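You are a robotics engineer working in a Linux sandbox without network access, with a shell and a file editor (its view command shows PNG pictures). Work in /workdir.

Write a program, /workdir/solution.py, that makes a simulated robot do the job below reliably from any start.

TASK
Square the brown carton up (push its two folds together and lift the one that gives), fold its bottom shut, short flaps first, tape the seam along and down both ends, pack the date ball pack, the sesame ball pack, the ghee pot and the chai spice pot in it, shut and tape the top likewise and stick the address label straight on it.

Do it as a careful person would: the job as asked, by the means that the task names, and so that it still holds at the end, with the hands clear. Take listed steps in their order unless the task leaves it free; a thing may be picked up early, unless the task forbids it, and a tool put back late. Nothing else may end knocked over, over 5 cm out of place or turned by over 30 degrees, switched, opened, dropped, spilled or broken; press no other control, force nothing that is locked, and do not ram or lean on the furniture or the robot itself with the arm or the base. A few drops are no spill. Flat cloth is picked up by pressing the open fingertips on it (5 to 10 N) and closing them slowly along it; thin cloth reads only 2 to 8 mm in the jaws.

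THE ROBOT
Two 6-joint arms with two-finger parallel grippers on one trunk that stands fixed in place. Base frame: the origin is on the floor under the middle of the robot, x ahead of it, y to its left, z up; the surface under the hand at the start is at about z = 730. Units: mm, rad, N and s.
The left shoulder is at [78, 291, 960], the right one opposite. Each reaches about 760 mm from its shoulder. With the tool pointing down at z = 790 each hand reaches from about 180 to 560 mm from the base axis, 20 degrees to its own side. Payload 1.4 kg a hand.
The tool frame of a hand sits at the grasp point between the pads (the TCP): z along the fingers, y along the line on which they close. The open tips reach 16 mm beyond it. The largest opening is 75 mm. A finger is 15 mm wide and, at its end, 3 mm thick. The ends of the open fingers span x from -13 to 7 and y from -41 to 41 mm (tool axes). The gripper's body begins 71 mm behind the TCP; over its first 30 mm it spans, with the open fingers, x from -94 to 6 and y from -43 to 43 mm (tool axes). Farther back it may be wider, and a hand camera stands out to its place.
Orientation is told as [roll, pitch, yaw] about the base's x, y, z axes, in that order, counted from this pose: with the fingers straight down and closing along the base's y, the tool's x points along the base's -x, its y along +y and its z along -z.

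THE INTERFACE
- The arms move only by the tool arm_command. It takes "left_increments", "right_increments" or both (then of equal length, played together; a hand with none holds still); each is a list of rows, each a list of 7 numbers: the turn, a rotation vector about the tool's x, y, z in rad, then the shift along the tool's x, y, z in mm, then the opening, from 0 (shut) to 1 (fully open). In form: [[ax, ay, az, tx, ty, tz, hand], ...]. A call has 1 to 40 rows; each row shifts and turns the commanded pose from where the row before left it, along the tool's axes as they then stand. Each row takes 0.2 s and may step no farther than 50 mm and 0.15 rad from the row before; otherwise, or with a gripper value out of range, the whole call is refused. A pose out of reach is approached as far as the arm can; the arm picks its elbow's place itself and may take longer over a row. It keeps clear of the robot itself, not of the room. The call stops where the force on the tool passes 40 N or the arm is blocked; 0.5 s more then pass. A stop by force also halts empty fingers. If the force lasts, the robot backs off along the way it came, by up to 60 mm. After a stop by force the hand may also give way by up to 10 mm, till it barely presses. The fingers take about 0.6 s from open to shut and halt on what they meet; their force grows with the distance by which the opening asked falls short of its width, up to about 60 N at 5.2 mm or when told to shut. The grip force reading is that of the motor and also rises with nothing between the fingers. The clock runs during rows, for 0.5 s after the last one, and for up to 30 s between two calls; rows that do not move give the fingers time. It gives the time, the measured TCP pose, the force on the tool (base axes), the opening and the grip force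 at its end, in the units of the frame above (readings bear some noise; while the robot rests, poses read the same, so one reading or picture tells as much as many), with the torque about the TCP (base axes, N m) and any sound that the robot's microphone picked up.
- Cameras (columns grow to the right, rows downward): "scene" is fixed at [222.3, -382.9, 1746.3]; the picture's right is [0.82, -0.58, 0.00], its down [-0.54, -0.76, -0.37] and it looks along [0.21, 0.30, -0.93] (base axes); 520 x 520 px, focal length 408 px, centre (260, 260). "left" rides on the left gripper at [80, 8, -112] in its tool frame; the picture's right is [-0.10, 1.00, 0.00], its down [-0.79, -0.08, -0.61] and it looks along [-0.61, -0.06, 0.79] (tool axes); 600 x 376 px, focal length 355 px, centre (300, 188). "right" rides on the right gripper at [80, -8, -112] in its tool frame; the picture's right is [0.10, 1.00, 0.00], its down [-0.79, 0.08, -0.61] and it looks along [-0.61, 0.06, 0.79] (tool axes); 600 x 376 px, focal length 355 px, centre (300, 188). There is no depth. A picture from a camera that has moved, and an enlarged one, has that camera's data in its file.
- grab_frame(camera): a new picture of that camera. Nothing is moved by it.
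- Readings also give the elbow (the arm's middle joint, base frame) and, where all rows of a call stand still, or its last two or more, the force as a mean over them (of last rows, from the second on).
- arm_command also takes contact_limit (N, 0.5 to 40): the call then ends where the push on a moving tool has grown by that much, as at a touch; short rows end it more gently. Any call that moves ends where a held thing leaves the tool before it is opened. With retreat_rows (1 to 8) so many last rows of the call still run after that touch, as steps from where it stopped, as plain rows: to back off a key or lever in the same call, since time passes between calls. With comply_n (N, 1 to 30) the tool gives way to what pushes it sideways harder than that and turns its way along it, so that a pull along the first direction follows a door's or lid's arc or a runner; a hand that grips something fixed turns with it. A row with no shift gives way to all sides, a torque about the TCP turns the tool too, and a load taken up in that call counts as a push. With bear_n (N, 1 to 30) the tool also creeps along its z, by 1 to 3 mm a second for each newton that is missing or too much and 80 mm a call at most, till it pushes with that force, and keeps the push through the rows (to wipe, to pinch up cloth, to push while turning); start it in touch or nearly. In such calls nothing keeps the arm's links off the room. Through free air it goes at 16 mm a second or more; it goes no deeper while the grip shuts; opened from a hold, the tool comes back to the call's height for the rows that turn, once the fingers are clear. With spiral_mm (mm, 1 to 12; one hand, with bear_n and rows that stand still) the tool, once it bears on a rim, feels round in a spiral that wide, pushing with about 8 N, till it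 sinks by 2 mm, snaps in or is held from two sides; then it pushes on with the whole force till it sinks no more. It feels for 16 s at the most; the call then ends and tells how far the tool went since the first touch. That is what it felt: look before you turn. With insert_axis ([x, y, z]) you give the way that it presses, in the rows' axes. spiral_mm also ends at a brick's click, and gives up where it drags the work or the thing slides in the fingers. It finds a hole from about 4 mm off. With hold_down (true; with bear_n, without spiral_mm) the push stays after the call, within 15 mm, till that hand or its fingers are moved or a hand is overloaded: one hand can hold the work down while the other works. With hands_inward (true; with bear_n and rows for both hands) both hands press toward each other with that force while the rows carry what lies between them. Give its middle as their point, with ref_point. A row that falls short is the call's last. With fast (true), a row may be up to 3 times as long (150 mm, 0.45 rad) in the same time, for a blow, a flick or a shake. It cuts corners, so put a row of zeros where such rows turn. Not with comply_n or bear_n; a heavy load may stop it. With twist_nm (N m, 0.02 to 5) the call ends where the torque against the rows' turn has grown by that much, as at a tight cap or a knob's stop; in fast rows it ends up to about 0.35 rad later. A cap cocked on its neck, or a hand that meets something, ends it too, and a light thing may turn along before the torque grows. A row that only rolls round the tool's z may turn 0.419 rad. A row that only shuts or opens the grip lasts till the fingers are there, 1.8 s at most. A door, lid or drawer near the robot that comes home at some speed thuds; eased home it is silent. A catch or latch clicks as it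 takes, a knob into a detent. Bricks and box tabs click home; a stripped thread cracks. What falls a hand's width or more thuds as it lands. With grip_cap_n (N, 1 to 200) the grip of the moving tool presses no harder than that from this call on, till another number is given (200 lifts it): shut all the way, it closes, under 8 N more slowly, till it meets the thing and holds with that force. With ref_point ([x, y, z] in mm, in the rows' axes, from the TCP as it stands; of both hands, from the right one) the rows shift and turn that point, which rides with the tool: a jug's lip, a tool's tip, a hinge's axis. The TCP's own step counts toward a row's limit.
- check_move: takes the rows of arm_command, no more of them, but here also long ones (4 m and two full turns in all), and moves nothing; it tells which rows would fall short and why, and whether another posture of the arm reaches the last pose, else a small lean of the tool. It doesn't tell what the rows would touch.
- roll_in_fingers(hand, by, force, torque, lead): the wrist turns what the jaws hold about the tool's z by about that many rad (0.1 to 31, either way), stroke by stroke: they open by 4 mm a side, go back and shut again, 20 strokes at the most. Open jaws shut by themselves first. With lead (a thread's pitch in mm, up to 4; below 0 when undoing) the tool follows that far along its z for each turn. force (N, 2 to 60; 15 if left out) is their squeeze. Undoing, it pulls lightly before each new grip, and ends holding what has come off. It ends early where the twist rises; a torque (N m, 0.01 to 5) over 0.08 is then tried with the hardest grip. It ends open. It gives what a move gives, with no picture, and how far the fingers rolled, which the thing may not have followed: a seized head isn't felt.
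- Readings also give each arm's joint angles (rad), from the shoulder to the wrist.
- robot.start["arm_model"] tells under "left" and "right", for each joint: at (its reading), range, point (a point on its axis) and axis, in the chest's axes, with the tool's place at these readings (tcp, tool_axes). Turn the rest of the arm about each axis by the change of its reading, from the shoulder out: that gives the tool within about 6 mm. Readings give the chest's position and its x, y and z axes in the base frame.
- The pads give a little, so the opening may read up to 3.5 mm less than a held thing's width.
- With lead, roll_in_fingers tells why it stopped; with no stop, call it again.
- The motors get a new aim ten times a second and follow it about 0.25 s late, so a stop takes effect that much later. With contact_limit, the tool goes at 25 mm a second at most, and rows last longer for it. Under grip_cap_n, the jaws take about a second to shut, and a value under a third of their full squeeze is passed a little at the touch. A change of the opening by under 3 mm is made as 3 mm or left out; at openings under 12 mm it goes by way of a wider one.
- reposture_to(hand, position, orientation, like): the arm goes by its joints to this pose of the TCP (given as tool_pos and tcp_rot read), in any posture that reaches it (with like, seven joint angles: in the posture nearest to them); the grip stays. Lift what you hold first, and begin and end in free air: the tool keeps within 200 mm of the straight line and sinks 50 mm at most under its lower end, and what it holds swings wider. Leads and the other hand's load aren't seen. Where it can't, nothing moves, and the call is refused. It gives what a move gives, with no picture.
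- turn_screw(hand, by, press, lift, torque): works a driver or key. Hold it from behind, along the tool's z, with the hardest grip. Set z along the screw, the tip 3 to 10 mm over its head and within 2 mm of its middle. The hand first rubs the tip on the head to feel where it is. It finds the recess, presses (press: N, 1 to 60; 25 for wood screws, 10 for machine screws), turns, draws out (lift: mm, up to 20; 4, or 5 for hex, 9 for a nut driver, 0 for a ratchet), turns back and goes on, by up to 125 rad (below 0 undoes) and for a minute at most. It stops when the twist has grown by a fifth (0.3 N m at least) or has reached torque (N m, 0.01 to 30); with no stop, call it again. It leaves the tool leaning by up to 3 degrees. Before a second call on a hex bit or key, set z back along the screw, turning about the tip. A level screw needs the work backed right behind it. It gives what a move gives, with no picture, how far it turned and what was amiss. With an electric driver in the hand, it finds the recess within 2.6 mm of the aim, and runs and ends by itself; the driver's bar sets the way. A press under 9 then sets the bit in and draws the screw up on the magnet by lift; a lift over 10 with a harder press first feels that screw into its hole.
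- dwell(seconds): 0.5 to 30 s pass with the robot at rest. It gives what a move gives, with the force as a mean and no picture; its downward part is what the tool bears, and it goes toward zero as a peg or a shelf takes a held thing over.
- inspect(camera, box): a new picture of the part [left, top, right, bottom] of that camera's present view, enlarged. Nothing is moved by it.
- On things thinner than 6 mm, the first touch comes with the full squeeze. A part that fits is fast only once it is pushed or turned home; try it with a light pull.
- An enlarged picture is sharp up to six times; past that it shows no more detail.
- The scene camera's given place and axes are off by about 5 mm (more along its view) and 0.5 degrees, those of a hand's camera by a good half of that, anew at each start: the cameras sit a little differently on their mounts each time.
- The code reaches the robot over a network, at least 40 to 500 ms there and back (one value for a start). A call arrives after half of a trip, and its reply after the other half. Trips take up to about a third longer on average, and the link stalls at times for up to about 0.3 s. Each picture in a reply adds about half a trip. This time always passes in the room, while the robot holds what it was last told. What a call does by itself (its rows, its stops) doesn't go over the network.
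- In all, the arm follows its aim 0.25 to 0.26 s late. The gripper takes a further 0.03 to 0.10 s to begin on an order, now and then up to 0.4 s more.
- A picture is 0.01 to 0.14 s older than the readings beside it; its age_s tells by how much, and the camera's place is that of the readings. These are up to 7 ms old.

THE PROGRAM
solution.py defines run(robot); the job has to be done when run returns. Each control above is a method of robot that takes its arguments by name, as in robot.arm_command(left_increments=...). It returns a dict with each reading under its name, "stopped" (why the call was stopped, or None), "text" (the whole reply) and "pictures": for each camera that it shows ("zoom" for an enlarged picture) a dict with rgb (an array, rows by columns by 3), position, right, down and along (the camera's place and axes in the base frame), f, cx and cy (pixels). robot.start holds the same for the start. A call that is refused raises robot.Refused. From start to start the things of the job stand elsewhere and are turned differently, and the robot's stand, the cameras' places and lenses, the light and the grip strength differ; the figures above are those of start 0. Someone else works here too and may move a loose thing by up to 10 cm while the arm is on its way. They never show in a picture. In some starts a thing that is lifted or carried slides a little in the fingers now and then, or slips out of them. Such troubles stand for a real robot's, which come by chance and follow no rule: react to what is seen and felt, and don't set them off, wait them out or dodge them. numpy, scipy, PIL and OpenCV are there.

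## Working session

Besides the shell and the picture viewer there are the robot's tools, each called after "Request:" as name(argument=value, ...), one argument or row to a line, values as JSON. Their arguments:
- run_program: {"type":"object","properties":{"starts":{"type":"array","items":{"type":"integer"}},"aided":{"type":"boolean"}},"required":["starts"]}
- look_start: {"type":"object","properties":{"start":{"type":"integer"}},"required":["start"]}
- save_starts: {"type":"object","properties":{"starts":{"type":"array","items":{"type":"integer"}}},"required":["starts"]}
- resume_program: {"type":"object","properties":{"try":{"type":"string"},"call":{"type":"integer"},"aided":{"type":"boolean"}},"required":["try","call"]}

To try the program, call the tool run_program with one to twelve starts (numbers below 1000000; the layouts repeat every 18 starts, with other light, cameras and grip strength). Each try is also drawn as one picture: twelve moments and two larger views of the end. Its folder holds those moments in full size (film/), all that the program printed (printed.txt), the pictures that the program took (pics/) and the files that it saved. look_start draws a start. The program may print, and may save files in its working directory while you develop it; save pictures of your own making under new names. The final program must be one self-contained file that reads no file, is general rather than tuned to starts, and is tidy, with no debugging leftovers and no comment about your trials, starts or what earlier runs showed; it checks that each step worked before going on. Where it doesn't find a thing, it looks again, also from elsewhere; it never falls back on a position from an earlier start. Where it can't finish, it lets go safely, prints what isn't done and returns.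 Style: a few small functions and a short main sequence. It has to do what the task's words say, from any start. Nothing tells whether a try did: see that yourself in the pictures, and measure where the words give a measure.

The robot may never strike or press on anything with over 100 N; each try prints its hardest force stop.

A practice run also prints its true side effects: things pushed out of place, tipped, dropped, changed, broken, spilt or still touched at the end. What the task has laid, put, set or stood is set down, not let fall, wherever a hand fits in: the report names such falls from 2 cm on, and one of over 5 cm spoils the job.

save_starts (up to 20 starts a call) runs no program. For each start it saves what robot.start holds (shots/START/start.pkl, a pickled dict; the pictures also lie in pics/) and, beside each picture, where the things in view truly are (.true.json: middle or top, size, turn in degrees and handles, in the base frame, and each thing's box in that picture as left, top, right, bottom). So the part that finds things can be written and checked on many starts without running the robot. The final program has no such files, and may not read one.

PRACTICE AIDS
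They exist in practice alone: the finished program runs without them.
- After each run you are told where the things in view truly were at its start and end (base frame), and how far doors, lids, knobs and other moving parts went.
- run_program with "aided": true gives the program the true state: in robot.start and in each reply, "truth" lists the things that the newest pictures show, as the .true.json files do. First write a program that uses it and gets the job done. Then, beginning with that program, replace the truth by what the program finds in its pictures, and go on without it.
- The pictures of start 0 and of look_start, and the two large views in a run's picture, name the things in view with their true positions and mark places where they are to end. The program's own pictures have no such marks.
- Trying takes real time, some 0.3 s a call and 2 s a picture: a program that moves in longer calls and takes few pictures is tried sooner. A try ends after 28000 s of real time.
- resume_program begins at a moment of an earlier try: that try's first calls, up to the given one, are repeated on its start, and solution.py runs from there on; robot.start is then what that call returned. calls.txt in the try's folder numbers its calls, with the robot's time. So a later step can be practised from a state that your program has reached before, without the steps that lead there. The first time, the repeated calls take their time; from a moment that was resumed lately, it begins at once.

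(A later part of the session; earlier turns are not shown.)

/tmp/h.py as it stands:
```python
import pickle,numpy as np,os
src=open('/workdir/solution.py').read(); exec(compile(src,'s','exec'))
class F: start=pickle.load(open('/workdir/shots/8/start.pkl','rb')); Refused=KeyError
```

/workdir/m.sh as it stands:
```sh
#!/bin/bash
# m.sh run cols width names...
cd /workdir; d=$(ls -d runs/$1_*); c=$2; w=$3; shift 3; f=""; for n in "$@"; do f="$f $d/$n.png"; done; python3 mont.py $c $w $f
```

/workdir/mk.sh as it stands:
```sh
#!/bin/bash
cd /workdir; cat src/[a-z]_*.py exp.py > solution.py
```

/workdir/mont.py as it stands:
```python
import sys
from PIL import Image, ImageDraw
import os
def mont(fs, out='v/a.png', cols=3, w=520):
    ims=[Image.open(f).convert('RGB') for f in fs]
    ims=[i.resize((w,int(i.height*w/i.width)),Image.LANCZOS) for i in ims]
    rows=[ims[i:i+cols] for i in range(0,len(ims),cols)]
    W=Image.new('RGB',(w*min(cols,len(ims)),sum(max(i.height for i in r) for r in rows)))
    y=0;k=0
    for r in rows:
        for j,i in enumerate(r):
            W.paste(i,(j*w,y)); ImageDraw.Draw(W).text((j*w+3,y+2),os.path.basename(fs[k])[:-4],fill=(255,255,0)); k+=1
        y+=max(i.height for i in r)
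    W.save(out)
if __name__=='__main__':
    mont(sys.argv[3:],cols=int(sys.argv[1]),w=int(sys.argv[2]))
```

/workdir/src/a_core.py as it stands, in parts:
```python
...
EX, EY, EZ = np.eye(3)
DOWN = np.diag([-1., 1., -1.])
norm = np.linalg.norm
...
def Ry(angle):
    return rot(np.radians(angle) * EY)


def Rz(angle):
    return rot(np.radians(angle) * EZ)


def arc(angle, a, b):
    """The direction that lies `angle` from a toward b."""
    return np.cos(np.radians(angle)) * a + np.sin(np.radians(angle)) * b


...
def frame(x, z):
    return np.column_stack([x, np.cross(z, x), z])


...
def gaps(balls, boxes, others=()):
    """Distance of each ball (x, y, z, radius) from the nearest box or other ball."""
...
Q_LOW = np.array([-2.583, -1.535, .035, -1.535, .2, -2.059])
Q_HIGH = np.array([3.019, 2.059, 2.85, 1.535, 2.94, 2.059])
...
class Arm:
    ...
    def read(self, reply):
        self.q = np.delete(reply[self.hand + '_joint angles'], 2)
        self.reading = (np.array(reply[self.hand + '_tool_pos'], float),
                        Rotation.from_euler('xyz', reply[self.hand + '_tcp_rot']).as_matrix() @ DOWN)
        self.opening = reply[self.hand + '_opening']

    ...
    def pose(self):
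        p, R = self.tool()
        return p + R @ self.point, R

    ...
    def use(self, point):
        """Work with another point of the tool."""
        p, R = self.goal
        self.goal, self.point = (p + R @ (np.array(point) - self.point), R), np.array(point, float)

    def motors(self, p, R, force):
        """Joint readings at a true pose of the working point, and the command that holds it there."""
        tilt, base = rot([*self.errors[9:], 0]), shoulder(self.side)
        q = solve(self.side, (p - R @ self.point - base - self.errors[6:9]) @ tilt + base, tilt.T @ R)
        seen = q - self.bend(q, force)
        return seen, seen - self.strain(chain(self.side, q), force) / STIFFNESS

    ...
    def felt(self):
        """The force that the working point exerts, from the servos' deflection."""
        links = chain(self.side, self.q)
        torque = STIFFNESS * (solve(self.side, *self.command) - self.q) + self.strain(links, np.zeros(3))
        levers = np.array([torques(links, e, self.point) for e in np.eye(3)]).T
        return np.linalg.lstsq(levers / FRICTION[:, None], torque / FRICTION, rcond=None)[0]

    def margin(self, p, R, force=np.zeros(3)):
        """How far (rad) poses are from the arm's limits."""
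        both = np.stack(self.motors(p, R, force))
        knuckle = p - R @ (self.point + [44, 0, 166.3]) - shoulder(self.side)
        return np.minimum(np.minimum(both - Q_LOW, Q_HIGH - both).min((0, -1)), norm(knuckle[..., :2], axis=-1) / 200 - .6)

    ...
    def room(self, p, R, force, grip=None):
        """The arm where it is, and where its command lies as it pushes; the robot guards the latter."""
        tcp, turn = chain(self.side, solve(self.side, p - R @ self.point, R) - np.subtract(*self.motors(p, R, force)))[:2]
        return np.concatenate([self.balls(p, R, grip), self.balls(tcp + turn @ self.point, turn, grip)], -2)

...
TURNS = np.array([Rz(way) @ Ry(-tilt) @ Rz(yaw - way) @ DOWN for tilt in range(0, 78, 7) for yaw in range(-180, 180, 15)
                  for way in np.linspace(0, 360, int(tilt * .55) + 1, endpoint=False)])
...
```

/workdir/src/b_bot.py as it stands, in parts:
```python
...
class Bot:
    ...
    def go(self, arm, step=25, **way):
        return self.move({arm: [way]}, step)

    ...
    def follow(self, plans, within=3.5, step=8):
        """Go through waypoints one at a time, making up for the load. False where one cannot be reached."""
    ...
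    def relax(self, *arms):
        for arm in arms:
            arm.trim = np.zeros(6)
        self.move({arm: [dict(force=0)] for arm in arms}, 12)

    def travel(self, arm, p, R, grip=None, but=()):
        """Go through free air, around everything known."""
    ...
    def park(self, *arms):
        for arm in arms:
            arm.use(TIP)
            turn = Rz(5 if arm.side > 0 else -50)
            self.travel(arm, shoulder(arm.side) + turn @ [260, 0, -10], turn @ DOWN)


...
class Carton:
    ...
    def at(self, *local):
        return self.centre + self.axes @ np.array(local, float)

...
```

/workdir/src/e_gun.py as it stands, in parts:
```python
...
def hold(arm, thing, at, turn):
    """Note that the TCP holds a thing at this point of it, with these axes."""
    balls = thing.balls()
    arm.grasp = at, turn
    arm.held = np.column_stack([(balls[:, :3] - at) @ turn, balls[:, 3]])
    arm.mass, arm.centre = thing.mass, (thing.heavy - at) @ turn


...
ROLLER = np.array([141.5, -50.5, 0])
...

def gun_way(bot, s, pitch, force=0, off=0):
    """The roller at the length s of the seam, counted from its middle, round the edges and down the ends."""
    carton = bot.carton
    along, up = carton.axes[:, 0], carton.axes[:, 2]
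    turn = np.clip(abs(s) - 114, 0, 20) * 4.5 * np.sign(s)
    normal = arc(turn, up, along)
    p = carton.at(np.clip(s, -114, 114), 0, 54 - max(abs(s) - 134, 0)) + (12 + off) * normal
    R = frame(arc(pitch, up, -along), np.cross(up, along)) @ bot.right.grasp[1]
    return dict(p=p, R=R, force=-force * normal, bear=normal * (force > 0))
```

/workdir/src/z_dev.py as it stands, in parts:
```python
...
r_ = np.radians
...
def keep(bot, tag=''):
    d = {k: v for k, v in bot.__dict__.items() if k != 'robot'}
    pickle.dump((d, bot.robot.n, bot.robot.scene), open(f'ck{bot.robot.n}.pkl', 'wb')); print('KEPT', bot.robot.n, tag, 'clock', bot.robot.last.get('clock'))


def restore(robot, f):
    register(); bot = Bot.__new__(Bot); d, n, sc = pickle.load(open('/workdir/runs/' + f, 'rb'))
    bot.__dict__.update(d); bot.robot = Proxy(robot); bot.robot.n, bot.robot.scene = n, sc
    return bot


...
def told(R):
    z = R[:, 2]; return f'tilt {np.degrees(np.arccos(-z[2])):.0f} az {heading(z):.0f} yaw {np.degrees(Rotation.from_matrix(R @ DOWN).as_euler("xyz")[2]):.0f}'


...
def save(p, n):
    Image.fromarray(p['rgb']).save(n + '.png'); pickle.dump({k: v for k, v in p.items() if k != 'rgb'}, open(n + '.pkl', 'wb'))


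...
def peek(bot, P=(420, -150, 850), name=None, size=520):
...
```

```bash
cd /workdir && cat > t2.py <<'E'
exec(open('/tmp/h.py').read())
bot=restore(F,'045_start8/ck225.pkl'); l,r=bot.arms; gun=bot.gun; l.grip=0
def roller(c,yaw,H,x,z,n,pitch,f=4):
    t=Rz(yaw)[:,0]; return np.r_[c,H]+x*t+z*EZ, frame(arc(pitch,EZ,-t),np.cross(EZ,t))@r.grasp[1], -f*(n[0]*t+n[1]*EZ)
T=TURNS[TURNS[:,2,2]<-np.cos(np.radians(50))]
for beta in (0,15):
  hold(r,gun,np.array([-44,-16.5,-2]),Ry(-beta)@Rz(180)@DOWN); r.point=(ROLLER-r.grasp[0])@r.grasp[1]
  for yaw in (105,120,135):
    for c in ((400,-200),(400,-120),(400,-50),(450,-200),(450,-120),(450,-50)):
      line=f'b{beta} y{yaw} {c}'
      for H in (910,838):
        P=[roller(c,yaw,H,126,0,(1,0),126),roller(c,yaw,H,126,-45,(1,0),126),roller(c,yaw,H,126,-45,(1,0),145)]
        m=min(r.margin(*p) for p in P); q=r.motors(*P[1])[1]; j=np.minimum(q-Q_LOW,Q_HIGH-q).argmin()
        m0=min(r.margin(*roller(c,yaw,H,-126,z,(-1,0),184)) for z in (0,-45))
        oth=np.vstack([r.room(*p) for p in P]); res=[]
        for x in (-70,-20,30):
          for y in (-55,0,55):
            p=np.r_[c,H]+Rz(yaw)@[x,y,0]; mm=l.margin(p,T,-14*EZ); Rs=T[mm>.05]
            if len(Rs):
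                s=gaps(l.room(p,Rs,-14*EZ),(),oth).min(-1); res.append((s.max(),x,y,told(Rs[s.argmax()])))
        b=max(res) if res else (-99,0,0,'')
        line+=f' | m0 {m0:.2f} m {m:.2f} J{j+1} gap {b[0]:.0f} at {b[1]},{b[2]} {b[3][:7]}'
      print(line)
E
time python3 t2.py
```

```text
b0 y105 (400, -200) | m0 0.25 m 0.21 J5 gap -32 at 30,-55 tilt 49 | m0 0.08 m 0.20 J5 gap -19 at 30,55 tilt 35
b0 y105 (400, -120) | m0 0.19 m 0.16 J5 gap -15 at 30,55 tilt 21 | m0 -0.01 m 0.16 J5 gap 3 at -20,55 tilt 35
b0 y105 (400, -50) | m0 0.20 m 0.13 J5 gap -8 at 30,55 tilt 28 | m0 0.01 m 0.13 J5 gap 7 at -20,55 tilt 35
b0 y105 (450, -200) | m0 0.40 m 0.34 J5 gap -33 at 30,-55 tilt 49 | m0 0.25 m 0.23 J4 gap -32 at 30,55 tilt 28
b0 y105 (450, -120) | m0 0.33 m 0.27 J5 gap -31 at 30,55 tilt 28 | m0 0.18 m 0.27 J5 gap -5 at 30,55 tilt 28
b0 y105 (450, -50) | m0 0.34 m 0.23 J5 gap -15 at 30,55 tilt 21 | m0 0.19 m 0.22 J5 gap 6 at -20,55 tilt 28
b0 y120 (400, -200) | m0 0.37 m 0.20 J3 gap 28 at 30,-55 tilt 49 | m0 0.32 m 0.01 J4 gap 17 at 30,-55 tilt 49
b0 y120 (400, -120) | m0 0.37 m 0.32 J5 gap 1 at 30,-55 tilt 49 | m0 0.22 m 0.20 J4 gap 16 at 30,-55 tilt 42
b0 y120 (400, -50) | m0 0.36 m 0.30 J5 gap -9 at 30,55 tilt 35 | m0 0.21 m 0.30 J5 gap 8 at 30,55 tilt 42
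b0 y120 (450, -200) | m0 0.43 m 0.26 J3 gap 16 at 30,-55 tilt 49 | m0 0.39 m 0.01 J4 gap 5 at 30,-55 tilt 49
b0 y120 (450, -120) | m0 0.55 m 0.45 J5 gap -17 at 30,-55 tilt 49 | m0 0.33 m 0.20 J4 gap -16 at 30,-55 tilt 49
b0 y120 (450, -50) | m0 0.54 m 0.41 J5 gap -18 at 30,55 tilt 28 | m0 0.29 m 0.38 J4 gap 6 at 30,55 tilt 35
b0 y135 (400, -200) | m0 0.16 m -0.03 J3 gap 74 at -20,-55 tilt 49 | m0 0.16 m -0.21 J4 gap 72 at -20,-55 tilt 49
b0 y135 (400, -120) | m0 0.39 m 0.22 J3 gap 67 at -20,-55 tilt 49 | m0 0.38 m -0.02 J4 gap 50 at -20,-55 tilt 49
b0 y135 (400, -50) | m0 0.59 m 0.45 J4 gap 24 at -20,-55 tilt 49 | m0 0.34 m 0.15 J4 gap 27 at 30,-55 tilt 49
b0 y135 (450, -200) | m0 0.21 m -0.01 J3 gap 49 at -20,-55 tilt 49 | m0 0.21 m -0.24 J4 gap 47 at -20,-55 tilt 49
b0 y135 (450, -120) | m0 0.41 m 0.26 J3 gap 50 at -20,-55 tilt 49 | m0 0.40 m -0.04 J4 gap 45 at -20,-55 tilt 49
b0 y135 (450, -50) | m0 0.59 m 0.42 J4 gap 26 at -20,-55 tilt 49 | m0 0.42 m 0.13 J4 gap 23 at 30,-55 tilt 49
b15 y105 (400, -200) | m0 0.52 m -0.02 J5 gap -14 at -70,55 tilt 49 | m0 0.29 m -0.03 J5 gap -34 at 30,-55 tilt 35
b15 y105 (400, -120) | m0 0.45 m -0.06 J5 gap 6 at -70,55 tilt 49 | m0 0.21 m -0.07 J5 gap -23 at 30,55 tilt 28
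b15 y105 (400, -50) | m0 0.45 m -0.09 J5 gap -4 at -70,55 tilt 49 | m0 0.22 m -0.09 J5 gap -14 at -70,55 tilt 49
b15 y105 (450, -200) | m0 0.66 m 0.09 J5 gap -11 at -70,55 tilt 49 | m0 0.45 m 0.09 J5 gap -30 at -70,55 tilt 49
b15 y105 (450, -120) | m0 0.59 m 0.03 J5 gap 5 at -70,55 tilt 49 | m0 0.38 m 0.03 J5 gap -17 at -70,55 tilt 49
b15 y105 (450, -50) | m0 0.59 m -0.00 J5 gap 1 at -70,0 tilt 49 | m0 0.38 m -0.01 J5 gap -14 at -70,55 tilt 49
b15 y120 (400, -200) | m0 0.40 m 0.10 J5 gap 29 at 30,-55 tilt 49 | m0 0.39 m 0.09 J5 gap 18 at 30,-55 tilt 49
b15 y120 (400, -120) | m0 0.63 m 0.07 J5 gap 5 at 30,-55 tilt 49 | m0 0.42 m 0.07 J5 gap 16 at 30,-55 tilt 42
b15 y120 (400, -50) | m0 0.62 m 0.06 J5 gap -19 at 30,-55 tilt 49 | m0 0.41 m 0.06 J5 gap -1 at 30,-55 tilt 42
b15 y120 (450, -200) | m0 0.44 m 0.25 J5 gap 16 at 30,-55 tilt 49 | m0 0.44 m 0.24 J5 gap 5 at 30,-55 tilt 49
b15 y120 (450, -120) | m0 0.66 m 0.20 J5 gap -17 at 30,-55 tilt 49 | m0 0.61 m 0.19 J5 gap -15 at 30,-55 tilt 49
b15 y120 (450, -50) | m0 0.79 m 0.16 J5 gap -23 at -70,55 tilt 49 | m0 0.60 m 0.16 J5 gap -11 at 30,-55 tilt 42
b15 y135 (400, -200) | m0 0.21 m 0.21 J5 gap 80 at -20,-55 tilt 49 | m0 0.21 m 0.02 J3 gap 80 at -20,-55 tilt 49
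b15 y135 (400, -120) | m0 0.40 m 0.22 J5 gap 67 at -20,-55 tilt 49 | m0 0.40 m 0.22 J5 gap 50 at -20,-55 tilt 49
b15 y135 (400, -50) | m0 0.60 m 0.22 J5 gap 24 at -20,-55 tilt 49 | m0 0.60 m 0.22 J5 gap 27 at 30,-55 tilt 49
b15 y135 (450, -200) | m0 0.24 m 0.21 J3 gap 51 at -20,-55 tilt 49 | m0 0.24 m 0.06 J3 gap 50 at -20,-55 tilt 49
b15 y135 (450, -120) | m0 0.42 m 0.38 J5 gap 50 at -20,-55 tilt 49 | m0 0.42 m 0.32 J5 gap 46 at 30,-55 tilt 49
b15 y135 (450, -50) | m0 0.59 m 0.35 J5 gap 26 at -20,-55 tilt 49 | m0 0.58 m 0.35 J5 gap 23 at 30,-55 tilt 49
real	2m57.096s
user	4m46.419s
sys	1m3.890s
```

View /workdir/v/lay.png

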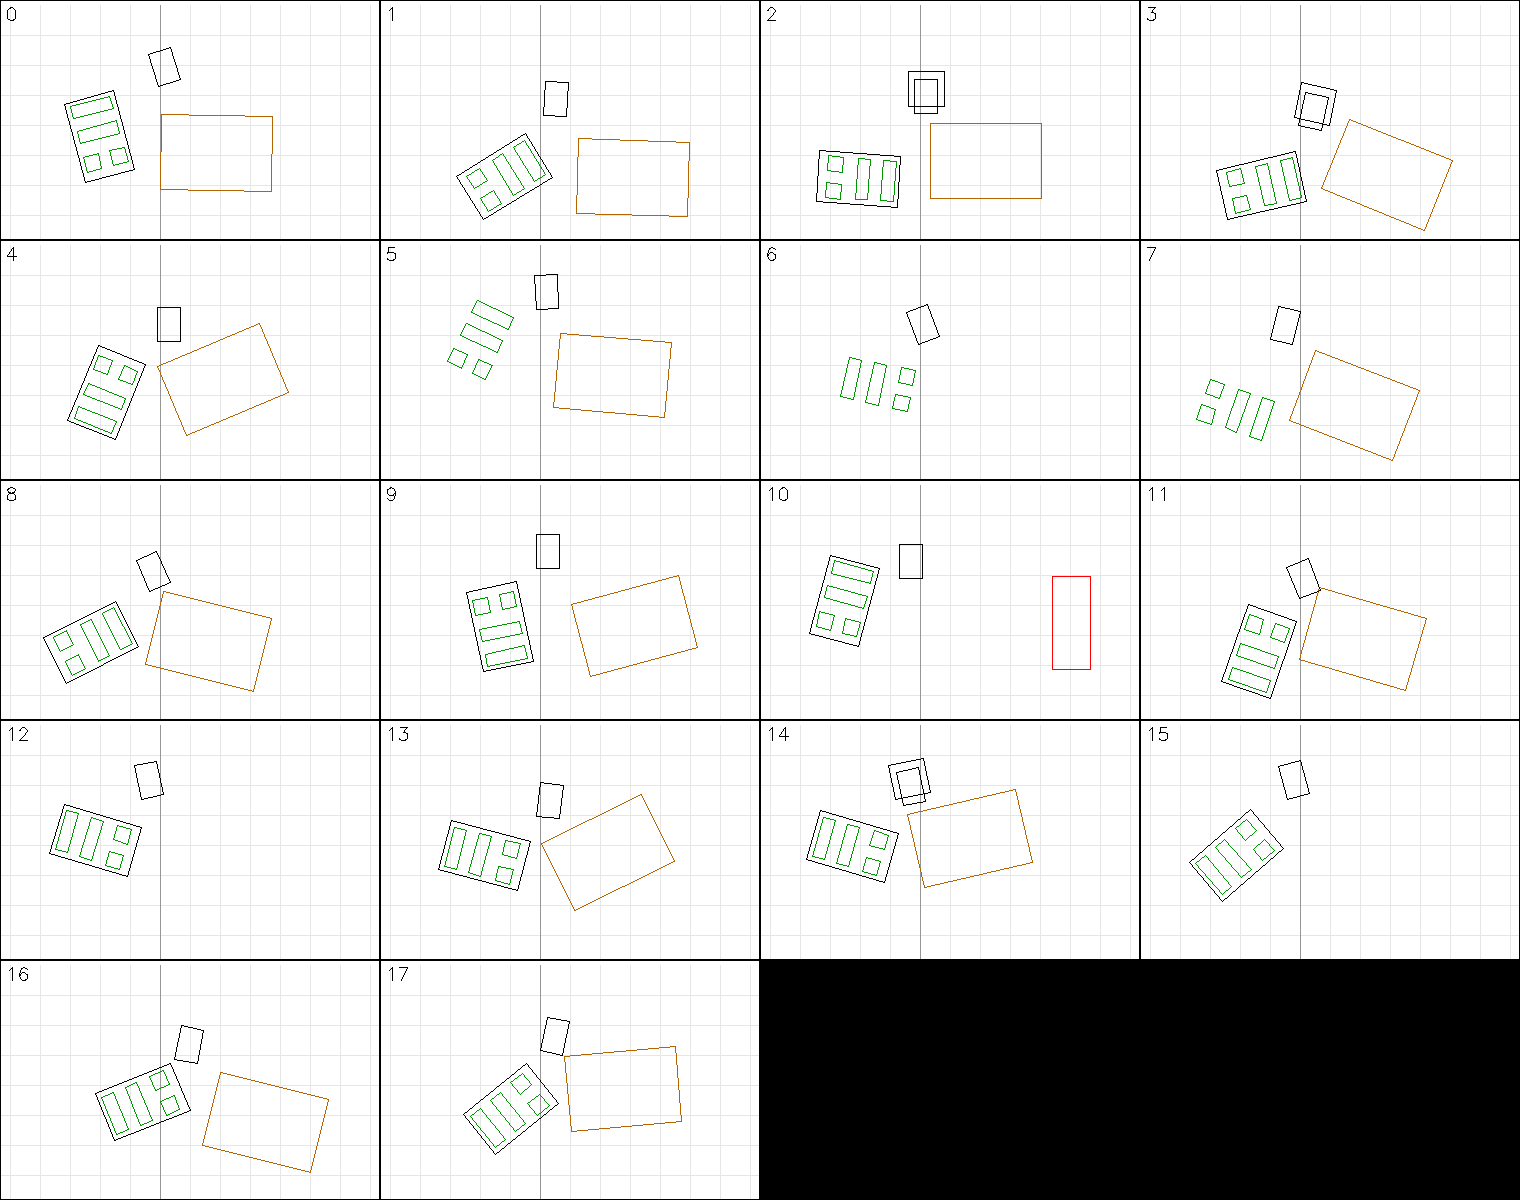

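```bash
cd /workdir && cat lay.py
```

```text
import json,glob,numpy as np,cv2
def things(n):
    T={}
    for f in sorted(glob.glob(f'/workdir/shots/{n}/pics/*.true.json')):
        for t in json.load(open(f))['things']: T.setdefault(t['name'],t)
    return T
if __name__=='__main__':
    tiles=[]
    for n in range(18):
        T=things(n); im=np.full((240,380,3),255,np.uint8); s=0.3
        P=lambda p:(int(160-p[1]*s),int(275-p[0]*s))
        for x in range(200,900,100): cv2.line(im,P((x,600)),P((x,-800)),(230,230,230),1)
        for y in range(-700,600,100): cv2.line(im,P((100,y)),P((900,y)),(230,230,230) if y else (150,150,150),1)
        def box(c,sz,yaw,col):
            a=np.radians(yaw);u=np.array([np.cos(a),np.sin(a)]);v=np.array([-u[1],u[0]])
            cv2.polylines(im,[np.array([P(np.array(c[:2])+i*u*sz[0]/2+j*v*sz[1]/2) for i,j in((1,1),(1,-1),(-1,-1),(-1,1))])],True,col,1)
        for k,t in T.items():
            if k=='brown carton':
                a=np.radians(t['yaw']);u=np.array([np.cos(a),np.sin(a)]);box(np.array(t['centre'][:2])+75*u,(370,249),t['yaw'],(0,100,180))
            elif 'carton' in k: continue
            elif 'size' in t and 'centre' in t: box(t['centre'],t['size'],t['yaw'],(0,0,255) if 'gun' in k else (0,150,0) if 'pot' in k or 'pack' in k else (0,0,0))
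        cv2.putText(im,str(n),(5,20),0,.6,(0,0,0)); cv2.rectangle(im,(0,0),(379,239),(0,0,0)); tiles.append(im)
    cv2.imwrite('v/a.png',np.vstack([np.hstack(tiles[i:i+4]+[np.zeros_like(tiles[0])]*(4-len(tiles[i:i+4]))) for i in range(0,18,4)]))
```

```bash
cd /workdir && python3 - <<'E'
s=open('src/e_gun.py').read()
s=s[:s.index('def gun_way')]+'''def gun_way(bot, x, z, pitch, push=(0, 0)):
    """The roller's axle over the seam: x from the carton's middle, z from its top; the push along both."""
    carton = bot.carton
    along, up = carton.axes[:, 0], carton.axes[:, 2]
    force = push[0] * along + push[1] * up
    return dict(p=carton.at(x, 0, 54 + z), R=frame(arc(pitch, up, -along), np.cross(up, along)) @ bot.right.grasp[1],
                force=force, bear=force / max(norm(force), 1e-9))
'''
open('src/e_gun.py','w').write(s)
E
cat >> src/z_dev.py <<'E'


def gt(bot, P, name, size=360):
    peek(bot, P, name, size)
    for t in bot.robot.truth or []:
        if 'carton' not in t['name'] and 'tape' in t['name']: print('   ', {k: v for k, v in t.items() if k not in ('box', 'size', 'handles', 'foot_top_z')})


def local(bot, a):
    c = bot.carton; p = (a.pose()[0] - c.centre) @ c.axes - [0, 0, 54]; print(bot.robot.n, a.hand[0], 'loc', p, 'F', a.felt() @ c.axes)
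E
cat > exp.py <<'E'
def run(robot):
    bot = restore(robot, '046_start8/ck229.pkl'); l, r = bot.arms; c = bot.carton
    P = c.at(0, 0, 54)
    def do(*a):
        bot.follow({r: [gun_way(bot, *a)]}, 3, 5); local(bot, r)
    for a in ((-126, -28, 184, (5, 0)), (-126, -6, 184, (4, 0)), (-126, 6, 182, (.5, 0)), (-122, 18, 178), (-102, 17, 172)): do(*a)
    gt(bot, P, 'a0')
    for a in ((-102, 12, 172, (0, -2)), (-102, 12, 172, (0, -8)), (-75, 12, 170, (0, -8)), (-45, 12, 168, (0, -8)), (-20, 12, 168, (0, -8))): do(*a)
    gt(bot, P, 'a1'); keep(bot)
    bot.relax(l); bot.go(l, p=l.goal[0] - 80 * l.goal[1][:, 2]); gt(bot, P, 'a2')
    bot.park(l)
    l.use([0, 0, 0]); Rl = Rz(-60) @ Ry(-45) @ DOWN; bot.travel(l, np.array([330, 260, 1000.]), Rl, 1)
    for a in ((10, 12, 162, (0, -8)), (40, 12, 155, (0, -8)), (70, 12, 148, (0, -8)), (100, 12, 140, (0, -6))): do(*a)
    gt(bot, P, 'a3'); keep(bot)
    for a in ((104, 12, 140, (0, -1)), (118, 16, 138), (132, 10, 134), (132, -10, 130), (130, -45, 128)): do(*a)
    gt(bot, P, 'a4'); save(bot.robot.grab_frame(camera='left')['pictures']['left'], 'h4'); keep(bot)
    for a in ((130, -45, 134), (131, -45, 140), (133, -45, 146), (135, -45, 152), (138, -45, 158)): do(*a)
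    do(170, -30, 150)
    gt(bot, P, 'a5'); save(bot.robot.grab_frame(camera='left')['pictures']['left'], 'h5')
E
./mk.sh; python3 dry.py | tail -3
```

```text
258 r loc [137.5   0.1 -45. ] F [-0.1  0.6 -0.1]
259 r loc [169.5   0.1 -29.9] F [-0.2  0.5 -0.3]
dry time 0.4 sim 64.2
```

Request:
resume_program(
  try="046_start8",
  call=229,
  aided=true,
)

```text
start 8: the program ran to its end; ended at 467 s after 59 calls; force stops 0; side effects: post gun is still touched; picture: runs/047_start8/film.png
truly, at the start (base frame, mm): brown carton middle [397.0, -88.0, 732.0], turned -104.0 degrees; date ball pack middle [422.0, 142.0, 761.0], turned -153.0 degrees; brown carton inside top [354.0, -77.0, 808.0], turned -104.0 degrees; sesame ball pack middle [383.0, 217.0, 761.0], turned -153.0 degrees; ghee pot middle [380.0, 322.0, 763.0], turned -153.0 degrees; chai spice pot middle [300.0, 281.0, 761.0], turned -153.0 degrees; address label middle [612.0, 22.0, 805.0], turned -66.0 degrees; order board middle [376.0, 231.0, 736.0], turned -153.0 degrees; brown carton front bottom flap middle [311.0, -66.0, 732.0], turned to 0.0 degrees (shut 90.0, open 0.0); brown carton left bottom flap middle [323.0, -33.0, 738.0], turned to 0.0 degrees (shut 90.0, open 0.0); brown carton left wall middle [405.0, -54.0, 738.0], turned to 2.0 degrees (shut 90.0, open 0.0); brown carton back bottom flap middle [273.0, -211.0, 741.0], turned to 0.0 degrees (shut 90.0, open 0.0); brown carton back wall middle [360.0, -233.0, 741.0], turned to 178.0 degrees (shut 90.0, open 0.0); brown carton left top flap middle [488.0, -75.0, 738.0], turned to 0.0 degrees (shut 90.0, open 0.0); brown carton front top flap middle [483.0, -110.0, 732.0], turned to 0.0 degrees (shut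 90.0, open 0.0); brown carton back top flap middle [446.0, -255.0, 741.0], turned to 0.0 degrees (shut 90.0, open 0.0)
truly, at the end (base frame, mm): brown carton middle [360.0, -155.0, 856.0], turned -76.0 degrees; date ball pack middle [422.0, 142.0, 761.0], turned -153.0 degrees; brown carton inside top [434.0, -137.0, 901.0], turned -76.0 degrees; ghee pot middle [380.0, 322.0, 763.0], turned -153.0 degrees; chai spice pot middle [300.0, 281.0, 761.0], turned -153.0 degrees; address label middle [612.0, 22.0, 805.0], turned -66.0 degrees; red tape gun middle [404.0, 53.0, 1029.0], turned -78.0 degrees; brown carton left bottom flap middle [416.0, -68.0, 903.0], turned to 90.0 degrees (shut 90.0, open 0.0); brown carton left wall middle [409.0, -31.0, 856.0], turned to 87.6 degrees (shut 90.0, open 0.0); order board middle [376.0, 231.0, 736.0], turned -153.0 degrees; brown carton front bottom flap middle [397.0, -146.0, 907.0], turned to 90.3 degrees (shut 90.0, open 0.0); brown carton back bottom flap middle [473.0, -133.0, 907.0], turned to 90.3 degrees (shut 90.0, open 0.0); brown carton left top flap middle [409.0, -31.0, 772.0], turned to 1.0 degrees (shut 90.0, open 0.0); brown carton back wall middle [511.0, -124.0, 856.0], turned to 92.4 degrees (shut 90.0, open 0.0); brown carton right bottom flap middle [454.0, -211.0, 902.0], turned to 91.8 degrees (shut 90.0, open 0.0); brown carton back top flap middle [510.0, -125.0, 768.0], turned to 0.6 degrees (shut 90.0, open 0.0)
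truly, parts that move: brown carton front bottom flap turns from 90 (shut) to 0 (open) degrees: 0 at the start, 0 to 90.3 on the way, 90.3 at the end; brown carton left bottom flap turns from 90 (shut) to 0 (open) degrees: 0 at the start, 0 to 90.4 on the way, 90 at the end; brown carton left wall turns from 90 (shut) to 0 (open) degrees: 2 at the start, 2 to 87.6 on the way, 87.6 at the end; brown carton back bottom flap turns from 90 (shut) to 0 (open) degrees: 0 at the start, 0 to 90.4 on the way, 90.3 at the end; brown carton back wall turns from 90 (shut) to 0 (open) degrees: 178 at the start, 92.4 to 178 on the way, 92.4 at the end; brown carton left top flap turns from 90 (shut) to 0 (open) degrees: 0 at the start, 0 to 1 on the way, 1 at the end; brown carton front top flap turns from 90 (shut) to 0 (open) degrees: 0 at the start, 0 to 1.9 on the way, 1.4 at the end; brown carton back top flap turns from 90 (shut) to 0 (open) degrees: 0 at the start, 0 to 0.6 on the way, 0.6 at the end
  !! 230 heard: rip
233 r loc [-127.2    2.6  -28.5] F [5.2 1.  1.4]
  !! 234 heard: rip
  !! 236 heard: rip
237 r loc [-122.3   -7.4    3. ] F [ 3.6  2.  -0.2]
241 r loc [-120.4    2.1    6.5] F [0.3 0.9 0.5]
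243 r loc [-119.8   -0.6   18.8] F [0.  2.3 1.7]
244 r loc [-103.5    1.1   17.3] F [0.1 1.5 0.9]
  T 245 a0 C[359, -155, 856] y-76 t90 bB90 bW92 fB90 fT2 lB90 lT1 lW88 rB92 rW88
    {'name': 'red tape gun', 'centre': [469.0, -268.0, 1075.0], 'yaw': -77.0, 'tilt': 90}
247 r loc [-102.7    1.1   10.6] F [ 0.2  0.7 -1.4]
248 r loc [-102.4   -0.    10.3] F [ 0.3  0.7 -6.9]
  !! 249 heard: rip
251 r loc [-77.3   0.3  11.1] F [ 1.3  0.4 -7.3]
  !! 252 heard: rip
252 r loc [-43.4  -0.3  10.2] F [ 1.2  0.8 -7. ]
  !! 253 heard: rip
253 r loc [-19.8  -1.1  11.4] F [ 1.2  0.7 -7.2]
  T 254 a1 C[359, -155, 856] y-76 t90 bB90 bW92 fB90 fT2 lB90 lT1 lW88 rB92 rW88
    {'name': 'red tape gun', 'centre': [452.0, -177.0, 1069.0], 'yaw': -78.0, 'tilt': 90}
KEPT 254  clock 410.5
  T 257 a2 C[360, -155, 856] y-76 t90 bB90 bW92 fB90 fT2 lB90 lT1 lW88 rB92 rW88
    {'name': 'red tape gun', 'centre': [452.0, -177.0, 1070.0], 'yaw': -78.0, 'tilt': 90}
  !! 260 heard: rip, rip
261 r loc [12.5 -1.  11.5] F [ 0.9  1.  -6.9]
  !! 262 heard: rip
263 r loc [37.4  1.2 11. ] F [ 1.4  1.1 -6.8]
  !! 264 heard: rip, rip
264 r loc [70.5 -0.4 11.3] F [ 1.5  1.4 -6.8]
  !! 265 heard: rip, rip
265 r loc [102.7   0.3  10.4] F [ 1.3  1.3 -4.9]
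  T 266 a3 C[360, -155, 856] y-76 t90 bB90 bW92 fB90 fT2 lB90 lT1 lW88 rB92 rW88
    {'name': 'red tape gun', 'centre': [412.0, 12.0, 1061.0], 'yaw': -78.0, 'tilt': 90}
KEPT 266  clock 438.4
269 r loc [106.7  -0.6   9.7] F [ 0.3  0.9 -0.8]
271 r loc [117.7   0.2  16.2] F [0.5 1.7 0.4]
272 r loc [130.4   1.3  11. ] F [0.8 0.4 1.6]
274 r loc [131.    0.2  -7.7] F [0.7 1.3 0.2]
275 r loc [131.4   0.7 -43.2] F [ 0.6 -0.6  1.2]
  T 276 a4 C[360, -155, 856] y-76 t90 bB90 bW92 fB90 fT1 lB90 lT1 lW88 rB92
    {'name': 'red tape gun', 'centre': [401.0, 67.0, 996.0], 'yaw': -78.0, 'tilt': 91}
KEPT 277  clock 452.1
279 r loc [129.8   1.  -47. ] F [0.4 0.2 0.5]
281 r loc [130.5   1.  -46.9] F [0.6 1.6 0.5]
282 r loc [134.1  -0.7 -44.7] F [0.6 1.3 1.1]
283 r loc [135.7  -1.9 -43.6] F [0.5 1.8 0.7]
284 r loc [140.2  -0.1 -44.1] F [0.3 1.4 0.5]
286 r loc [167.9   0.  -27.8] F [0.3 0.9 0.4]
  T 287 a5 C[360, -155, 856] y-76 t90 bB90 bT1 bW92 fB90 fT1 lB90 lT1 lW88 rB92
    {'name': 'red tape gun', 'centre': [404.0, 53.0, 1029.0], 'yaw': -78.0, 'tilt': 90}
```

```bash
cd /workdir && ./m.sh 047 3 460 a0 a2 a3 a4 h4 h5
```

```text
(no output)
```

View /workdir/v/a.png

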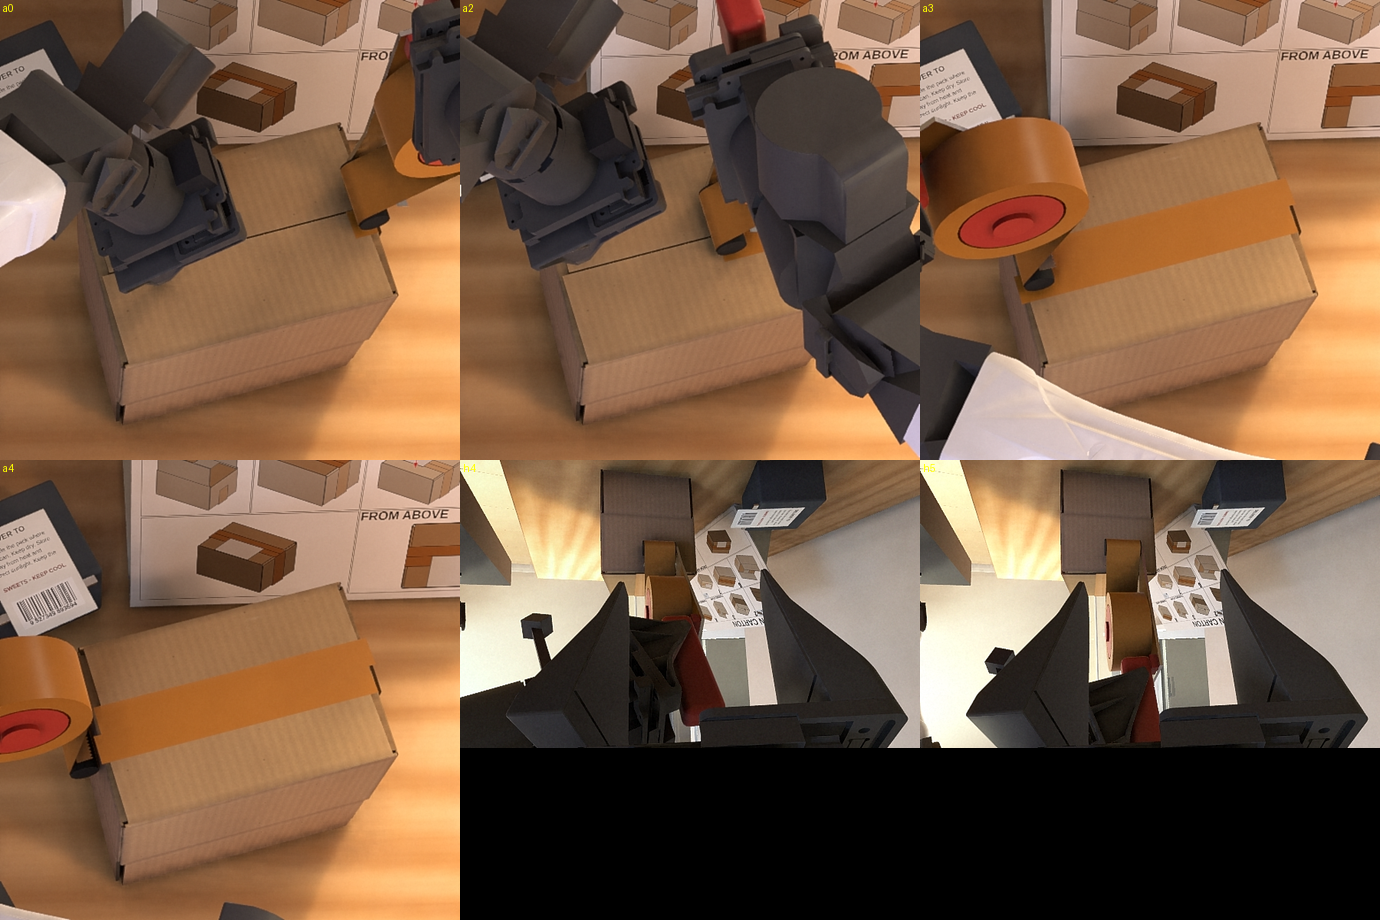

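```bash
cd /workdir && python3 - <<'E'
from PIL import Image
a=Image.open('runs/047_start8/a5.png'); h=Image.open('runs/047_start8/h5.png').crop((160,0,340,180)).resize((520,520),Image.LANCZOS)
b=Image.open('runs/047_start8/a4.png').crop((340,170,470,300)).resize((520,520),Image.LANCZOS)
W=Image.new('RGB',(1560,520)); W.paste(a,(0,0)); W.paste(h,(520,0)); W.paste(b,(1040,0)); W.save('v/a.png')
E
grep -n -i -E "rip|snap|tape" runs/047_start8/calls.txt | head -5; tail -3 runs/047_start8/calls.txt
```

```text
286 466.2 s arm_command
287 466.3 s inspect
288 466.7 s grab_frame
```

View /workdir/v/a.png

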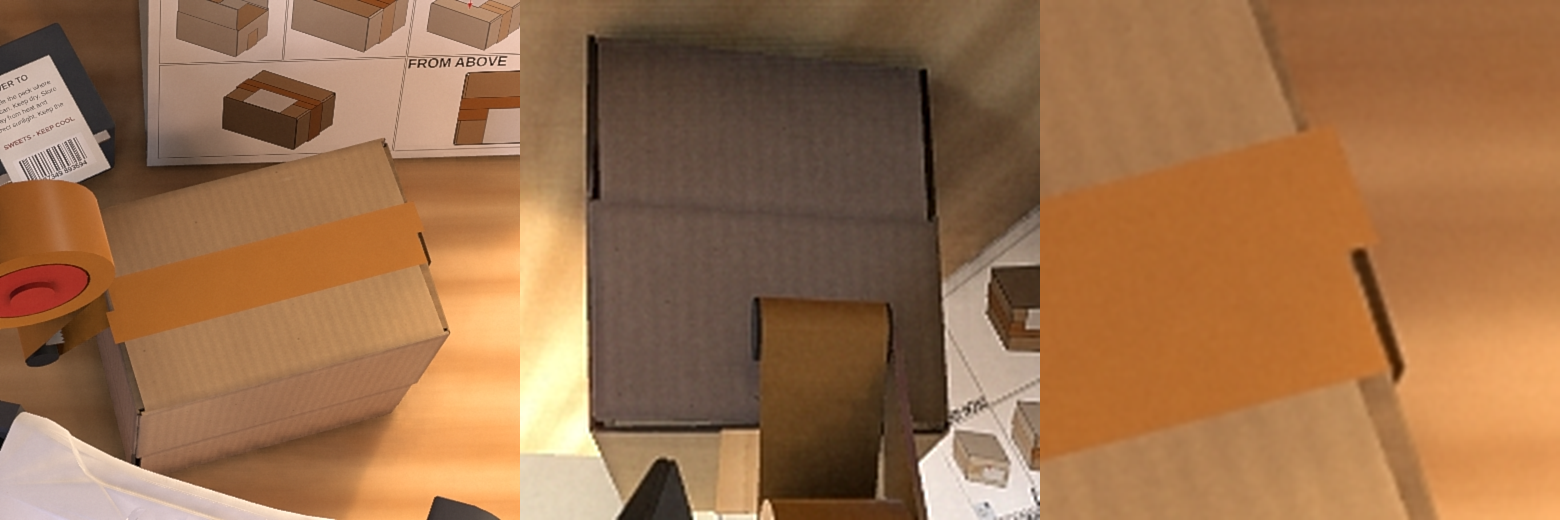

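```bash
cd /workdir
cat > exp.py <<'E'
def run(robot):
    bot = restore(robot, '047_start8/ck254.pkl'); l, r = bot.arms; c = bot.carton
    P = c.at(0, 0, 54)
    def do(*a):
        bot.follow({r: [gun_way(bot, *a)]}, 3, 5); print(a[2], end=' '); local(bot, r)
    bot.relax(l); bot.go(l, p=l.goal[0] - 80 * l.goal[1][:, 2])
    bot.park(l)
    do(-20, 12, 172, (0, -2))
    for a in ((5, 12, 176, (0, -2)), (5, 12, 176, (0, -3)), (25, 12, 180, (0, -3)), (25, 12, 180, (0, -4)), (45, 12, 185, (0, -4))): do(*a)
    gt(bot, P, 'a3')
    for p in range(195, 250, 7): do(45, 12, p, (0, -3))
    gt(bot, P, 'a4')
    do(45, 25, 200); do(60, 16, 175); do(60, 12, 175, (0, -6)); do(85, 12, 175, (0, -6))
    for z in (20, 40, 55, 70, 85, 100, 120): do(85, z, 165)
    gt(bot, P, 'a5')
E
./mk.sh; python3 dry.py | tail -1
```

```text
dry time 0.4 sim 61.0
```

Request:
resume_program(
  try="047_start8",
  call=254,
)

```text
start 8: the program ran to its end; ended at 495 s after 51 calls; force stops 0; side effects: post gun is still touched; picture: runs/048_start8/film.png
truly, at the start (base frame, mm): brown carton middle [397.0, -88.0, 732.0], turned -104.0 degrees; date ball pack middle [422.0, 142.0, 761.0], turned -153.0 degrees; brown carton inside top [354.0, -77.0, 808.0], turned -104.0 degrees; sesame ball pack middle [383.0, 217.0, 761.0], turned -153.0 degrees; ghee pot middle [380.0, 322.0, 763.0], turned -153.0 degrees; chai spice pot middle [300.0, 281.0, 761.0], turned -153.0 degrees; address label middle [612.0, 22.0, 805.0], turned -66.0 degrees; order board middle [376.0, 231.0, 736.0], turned -153.0 degrees; brown carton front bottom flap middle [311.0, -66.0, 732.0], turned to 0.0 degrees (shut 90.0, open 0.0); brown carton left bottom flap middle [323.0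, -33.0, 738.0], turned to 0.0 degrees (shut 90.0, open 0.0); brown carton left wall middle [405.0, -54.0, 738.0], turned to 2.0 degrees (shut 90.0, open 0.0); brown carton back bottom flap middle [273.0, -211.0, 741.0], turned to 0.0 degrees (shut 90.0, open 0.0); brown carton back wall middle [360.0, -233.0, 741.0], turned to 178.0 degrees (shut 90.0, open 0.0); brown carton left top flap middle [488.0, -75.0, 738.0], turned to 0.0 degrees (shut 90.0, open 0.0); brown carton front top flap middle [483.0, -110.0, 732.0], turned to 0.0 degrees (shut 90.0, open 0.0); brown carton back top flap middle [446.0, -255.0, 741.0], turned to 0.0 degrees (shut 90.0, open 0.0)
truly, at the end (base frame, mm): brown carton middle [342.0, -154.0, 856.0], turned -82.0 degrees; date ball pack middle [422.0, 142.0, 761.0], turned -153.0 degrees; brown carton inside top [418.0, -144.0, 901.0], turned -82.0 degrees; sesame ball pack middle [383.0, 217.0, 761.0], turned -153.0 degrees; ghee pot middle [380.0, 322.0, 763.0], turned -153.0 degrees; chai spice pot middle [300.0, 281.0, 761.0], turned -153.0 degrees; address label middle [612.0, 22.0, 805.0], turned -66.0 degrees; red tape gun middle [428.0, -64.0, 1179.0], turned -77.0 degrees; order board middle [376.0, 231.0, 736.0], turned -153.0 degrees; brown carton left bottom flap middle [407.0, -74.0, 903.0], turned to 89.9 degrees (shut 90.0, open 0.0); brown carton back bottom flap middle [457.0, -145.0, 907.0], turned to 90.1 degrees (shut 90.0, open 0.0); brown carton front bottom flap middle [380.0, -149.0, 907.0], turned to 90.2 degrees (shut 90.0, open 0.0); brown carton left wall middle [404.0, -36.0, 856.0], turned to 87.6 degrees (shut 90.0, open 0.0); brown carton right bottom flap middle [429.0, -220.0, 902.0], turned to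 91.8 degrees (shut 90.0, open 0.0); brown carton back wall middle [495.0, -140.0, 856.0], turned to 92.4 degrees (shut 90.0, open 0.0); brown carton left top flap middle [404.0, -37.0, 772.0], turned to 0.9 degrees (shut 90.0, open 0.0)
truly, parts that move: brown carton front bottom flap turns from 90 (shut) to 0 (open) degrees: 0 at the start, 0 to 90.3 on the way, 90.2 at the end; brown carton left bottom flap turns from 90 (shut) to 0 (open) degrees: 0 at the start, 0 to 90.4 on the way, 89.9 at the end; brown carton left wall turns from 90 (shut) to 0 (open) degrees: 2 at the start, 2 to 87.6 on the way, 87.6 at the end; brown carton back bottom flap turns from 90 (shut) to 0 (open) degrees: 0 at the start, 0 to 90.4 on the way, 90.1 at the end; brown carton back wall turns from 90 (shut) to 0 (open) degrees: 178 at the start, 92.4 to 178 on the way, 92.4 at the end; brown carton left top flap turns from 90 (shut) to 0 (open) degrees: 0 at the start, 0 to 1 on the way, 0.9 at the end; brown carton front top flap turns from 90 (shut) to 0 (open) degrees: 0 at the start, -1.3 to 3.2 on the way, 1.8 at the end; brown carton back top flap turns from 90 (shut) to 0 (open) degrees: 0 at the start, 0 to 0 on the way, 0 at the end
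  !! 258 heard: rip
172 261 r loc [-19.1   0.5  12.2] F [ 0.   1.8 -0.7]
176 263 r loc [ 2.6  0.8 12.3] F [ 0.4  0.6 -1.6]
176 264 r loc [ 4.9  0.8 11.9] F [ 0.3  0.6 -2.6]
180 265 r loc [24.8 -1.9 12.1] F [ 0.3  1.4 -2.1]
  !! 266 heard: rip
180 266 r loc [25.8 -2.3 12.6] F [ 0.2  1.6 -2.9]
  !! 267 heard: rip
185 267 r loc [43.1  1.  12.6] F [ 0.3  1.1 -3.1]
  T 268 a3 
195 269 r loc [47.3  0.5 13.8] F [ 0.   0.9 -2.4]
202 271 r loc [45.7  2.1 13.4] F [ 0.4 -0.2 -2.9]
209 272 r loc [46.1 -0.1 13.3] F [-0.5  1.2 -1.8]
216 273 r loc [45.  -0.9 13.2] F [-0.8  1.4 -1.7]
223 274 r loc [43.4 -0.3 15.2] F [ 0.7 -0.1 -2.6]
230 278 r loc [42.5 -4.1 30.8] F [ 3.6 -1.1 -5.5]
237 282 r loc [40.5 -5.4 42.5] F [ 8.  -2.7 -7.7]
244 284 r loc [45.3 -2.1 58.5] F [ 8.7 -3.3 -8.9]
  T 285 a4 
  !! 286 heard: snap
200 289 r loc [47.7  5.6 21.3] F [-0.7  1.5  1. ]
175 292 r loc [59.7 -0.5 14.6] F [-0.2  1.3  0.8]
175 293 r loc [61.  -0.7 11.9] F [-0.   0.8 -5.3]
175 295 r loc [84.   0.1 12.5] F [ 0.7  0.2 -6. ]
165 298 r loc [86.   0.4 19.4] F [-0.2  1.   0.8]
165 299 r loc [84.6 -0.1 41.4] F [-0.2  0.8  0.5]
165 300 r loc [85.7  0.2 56.5] F [-0.2  0.4  0. ]
165 301 r loc [83.1 -0.8 69.5] F [-0.2  1.1  0.4]
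165 302 r loc [84.1 -1.8 85.4] F [-0.1  1.4  0.5]
165 303 r loc [ 85.4  -0.5 100.6] F [-0.1  1.2  0.2]
165 304 r loc [ 84.   -0.5 119.9] F [-0.   1.4  0.2]
  T 305 a5
```

```bash
cd /workdir && cat > exp.py <<'E'
def run(robot):
    bot = restore(robot, '047_start8/ck254.pkl'); l, r = bot.arms; c = bot.carton
    P = c.at(0, 0, 54)
    def do(*a, y=0):
        w = gun_way(bot, *a); w['p'] = w['p'] + y * c.axes[:, 1]
        bot.follow({r: [w]}, 3, 5); local(bot, r)
    bot.relax(l); bot.go(l, p=l.goal[0] - 80 * l.goal[1][:, 2])
    bot.park(l)
    do(-20, 12, 168, (0, -1))
    for z in (40, 55, 70, 85, 100, 120, 150): do(-20, z, 168)
    gt(bot, P, 'a0')
    do(-25, 17, 168); do(-25, 12, 168, (0, -2)); do(-25, 12, 168, (0, -6))
    for x, y in ((0, 0), (20, 0), (22, 8), (42, 8), (44, 14), (64, 14), (66, 20), (86, 20)): do(x, 12, 160, (0, -5), y=y)
    gt(bot, P, 'a1')
E
./mk.sh; python3 dry.py | tail -1
```

```text
dry time 0.3 sim 45.0
```

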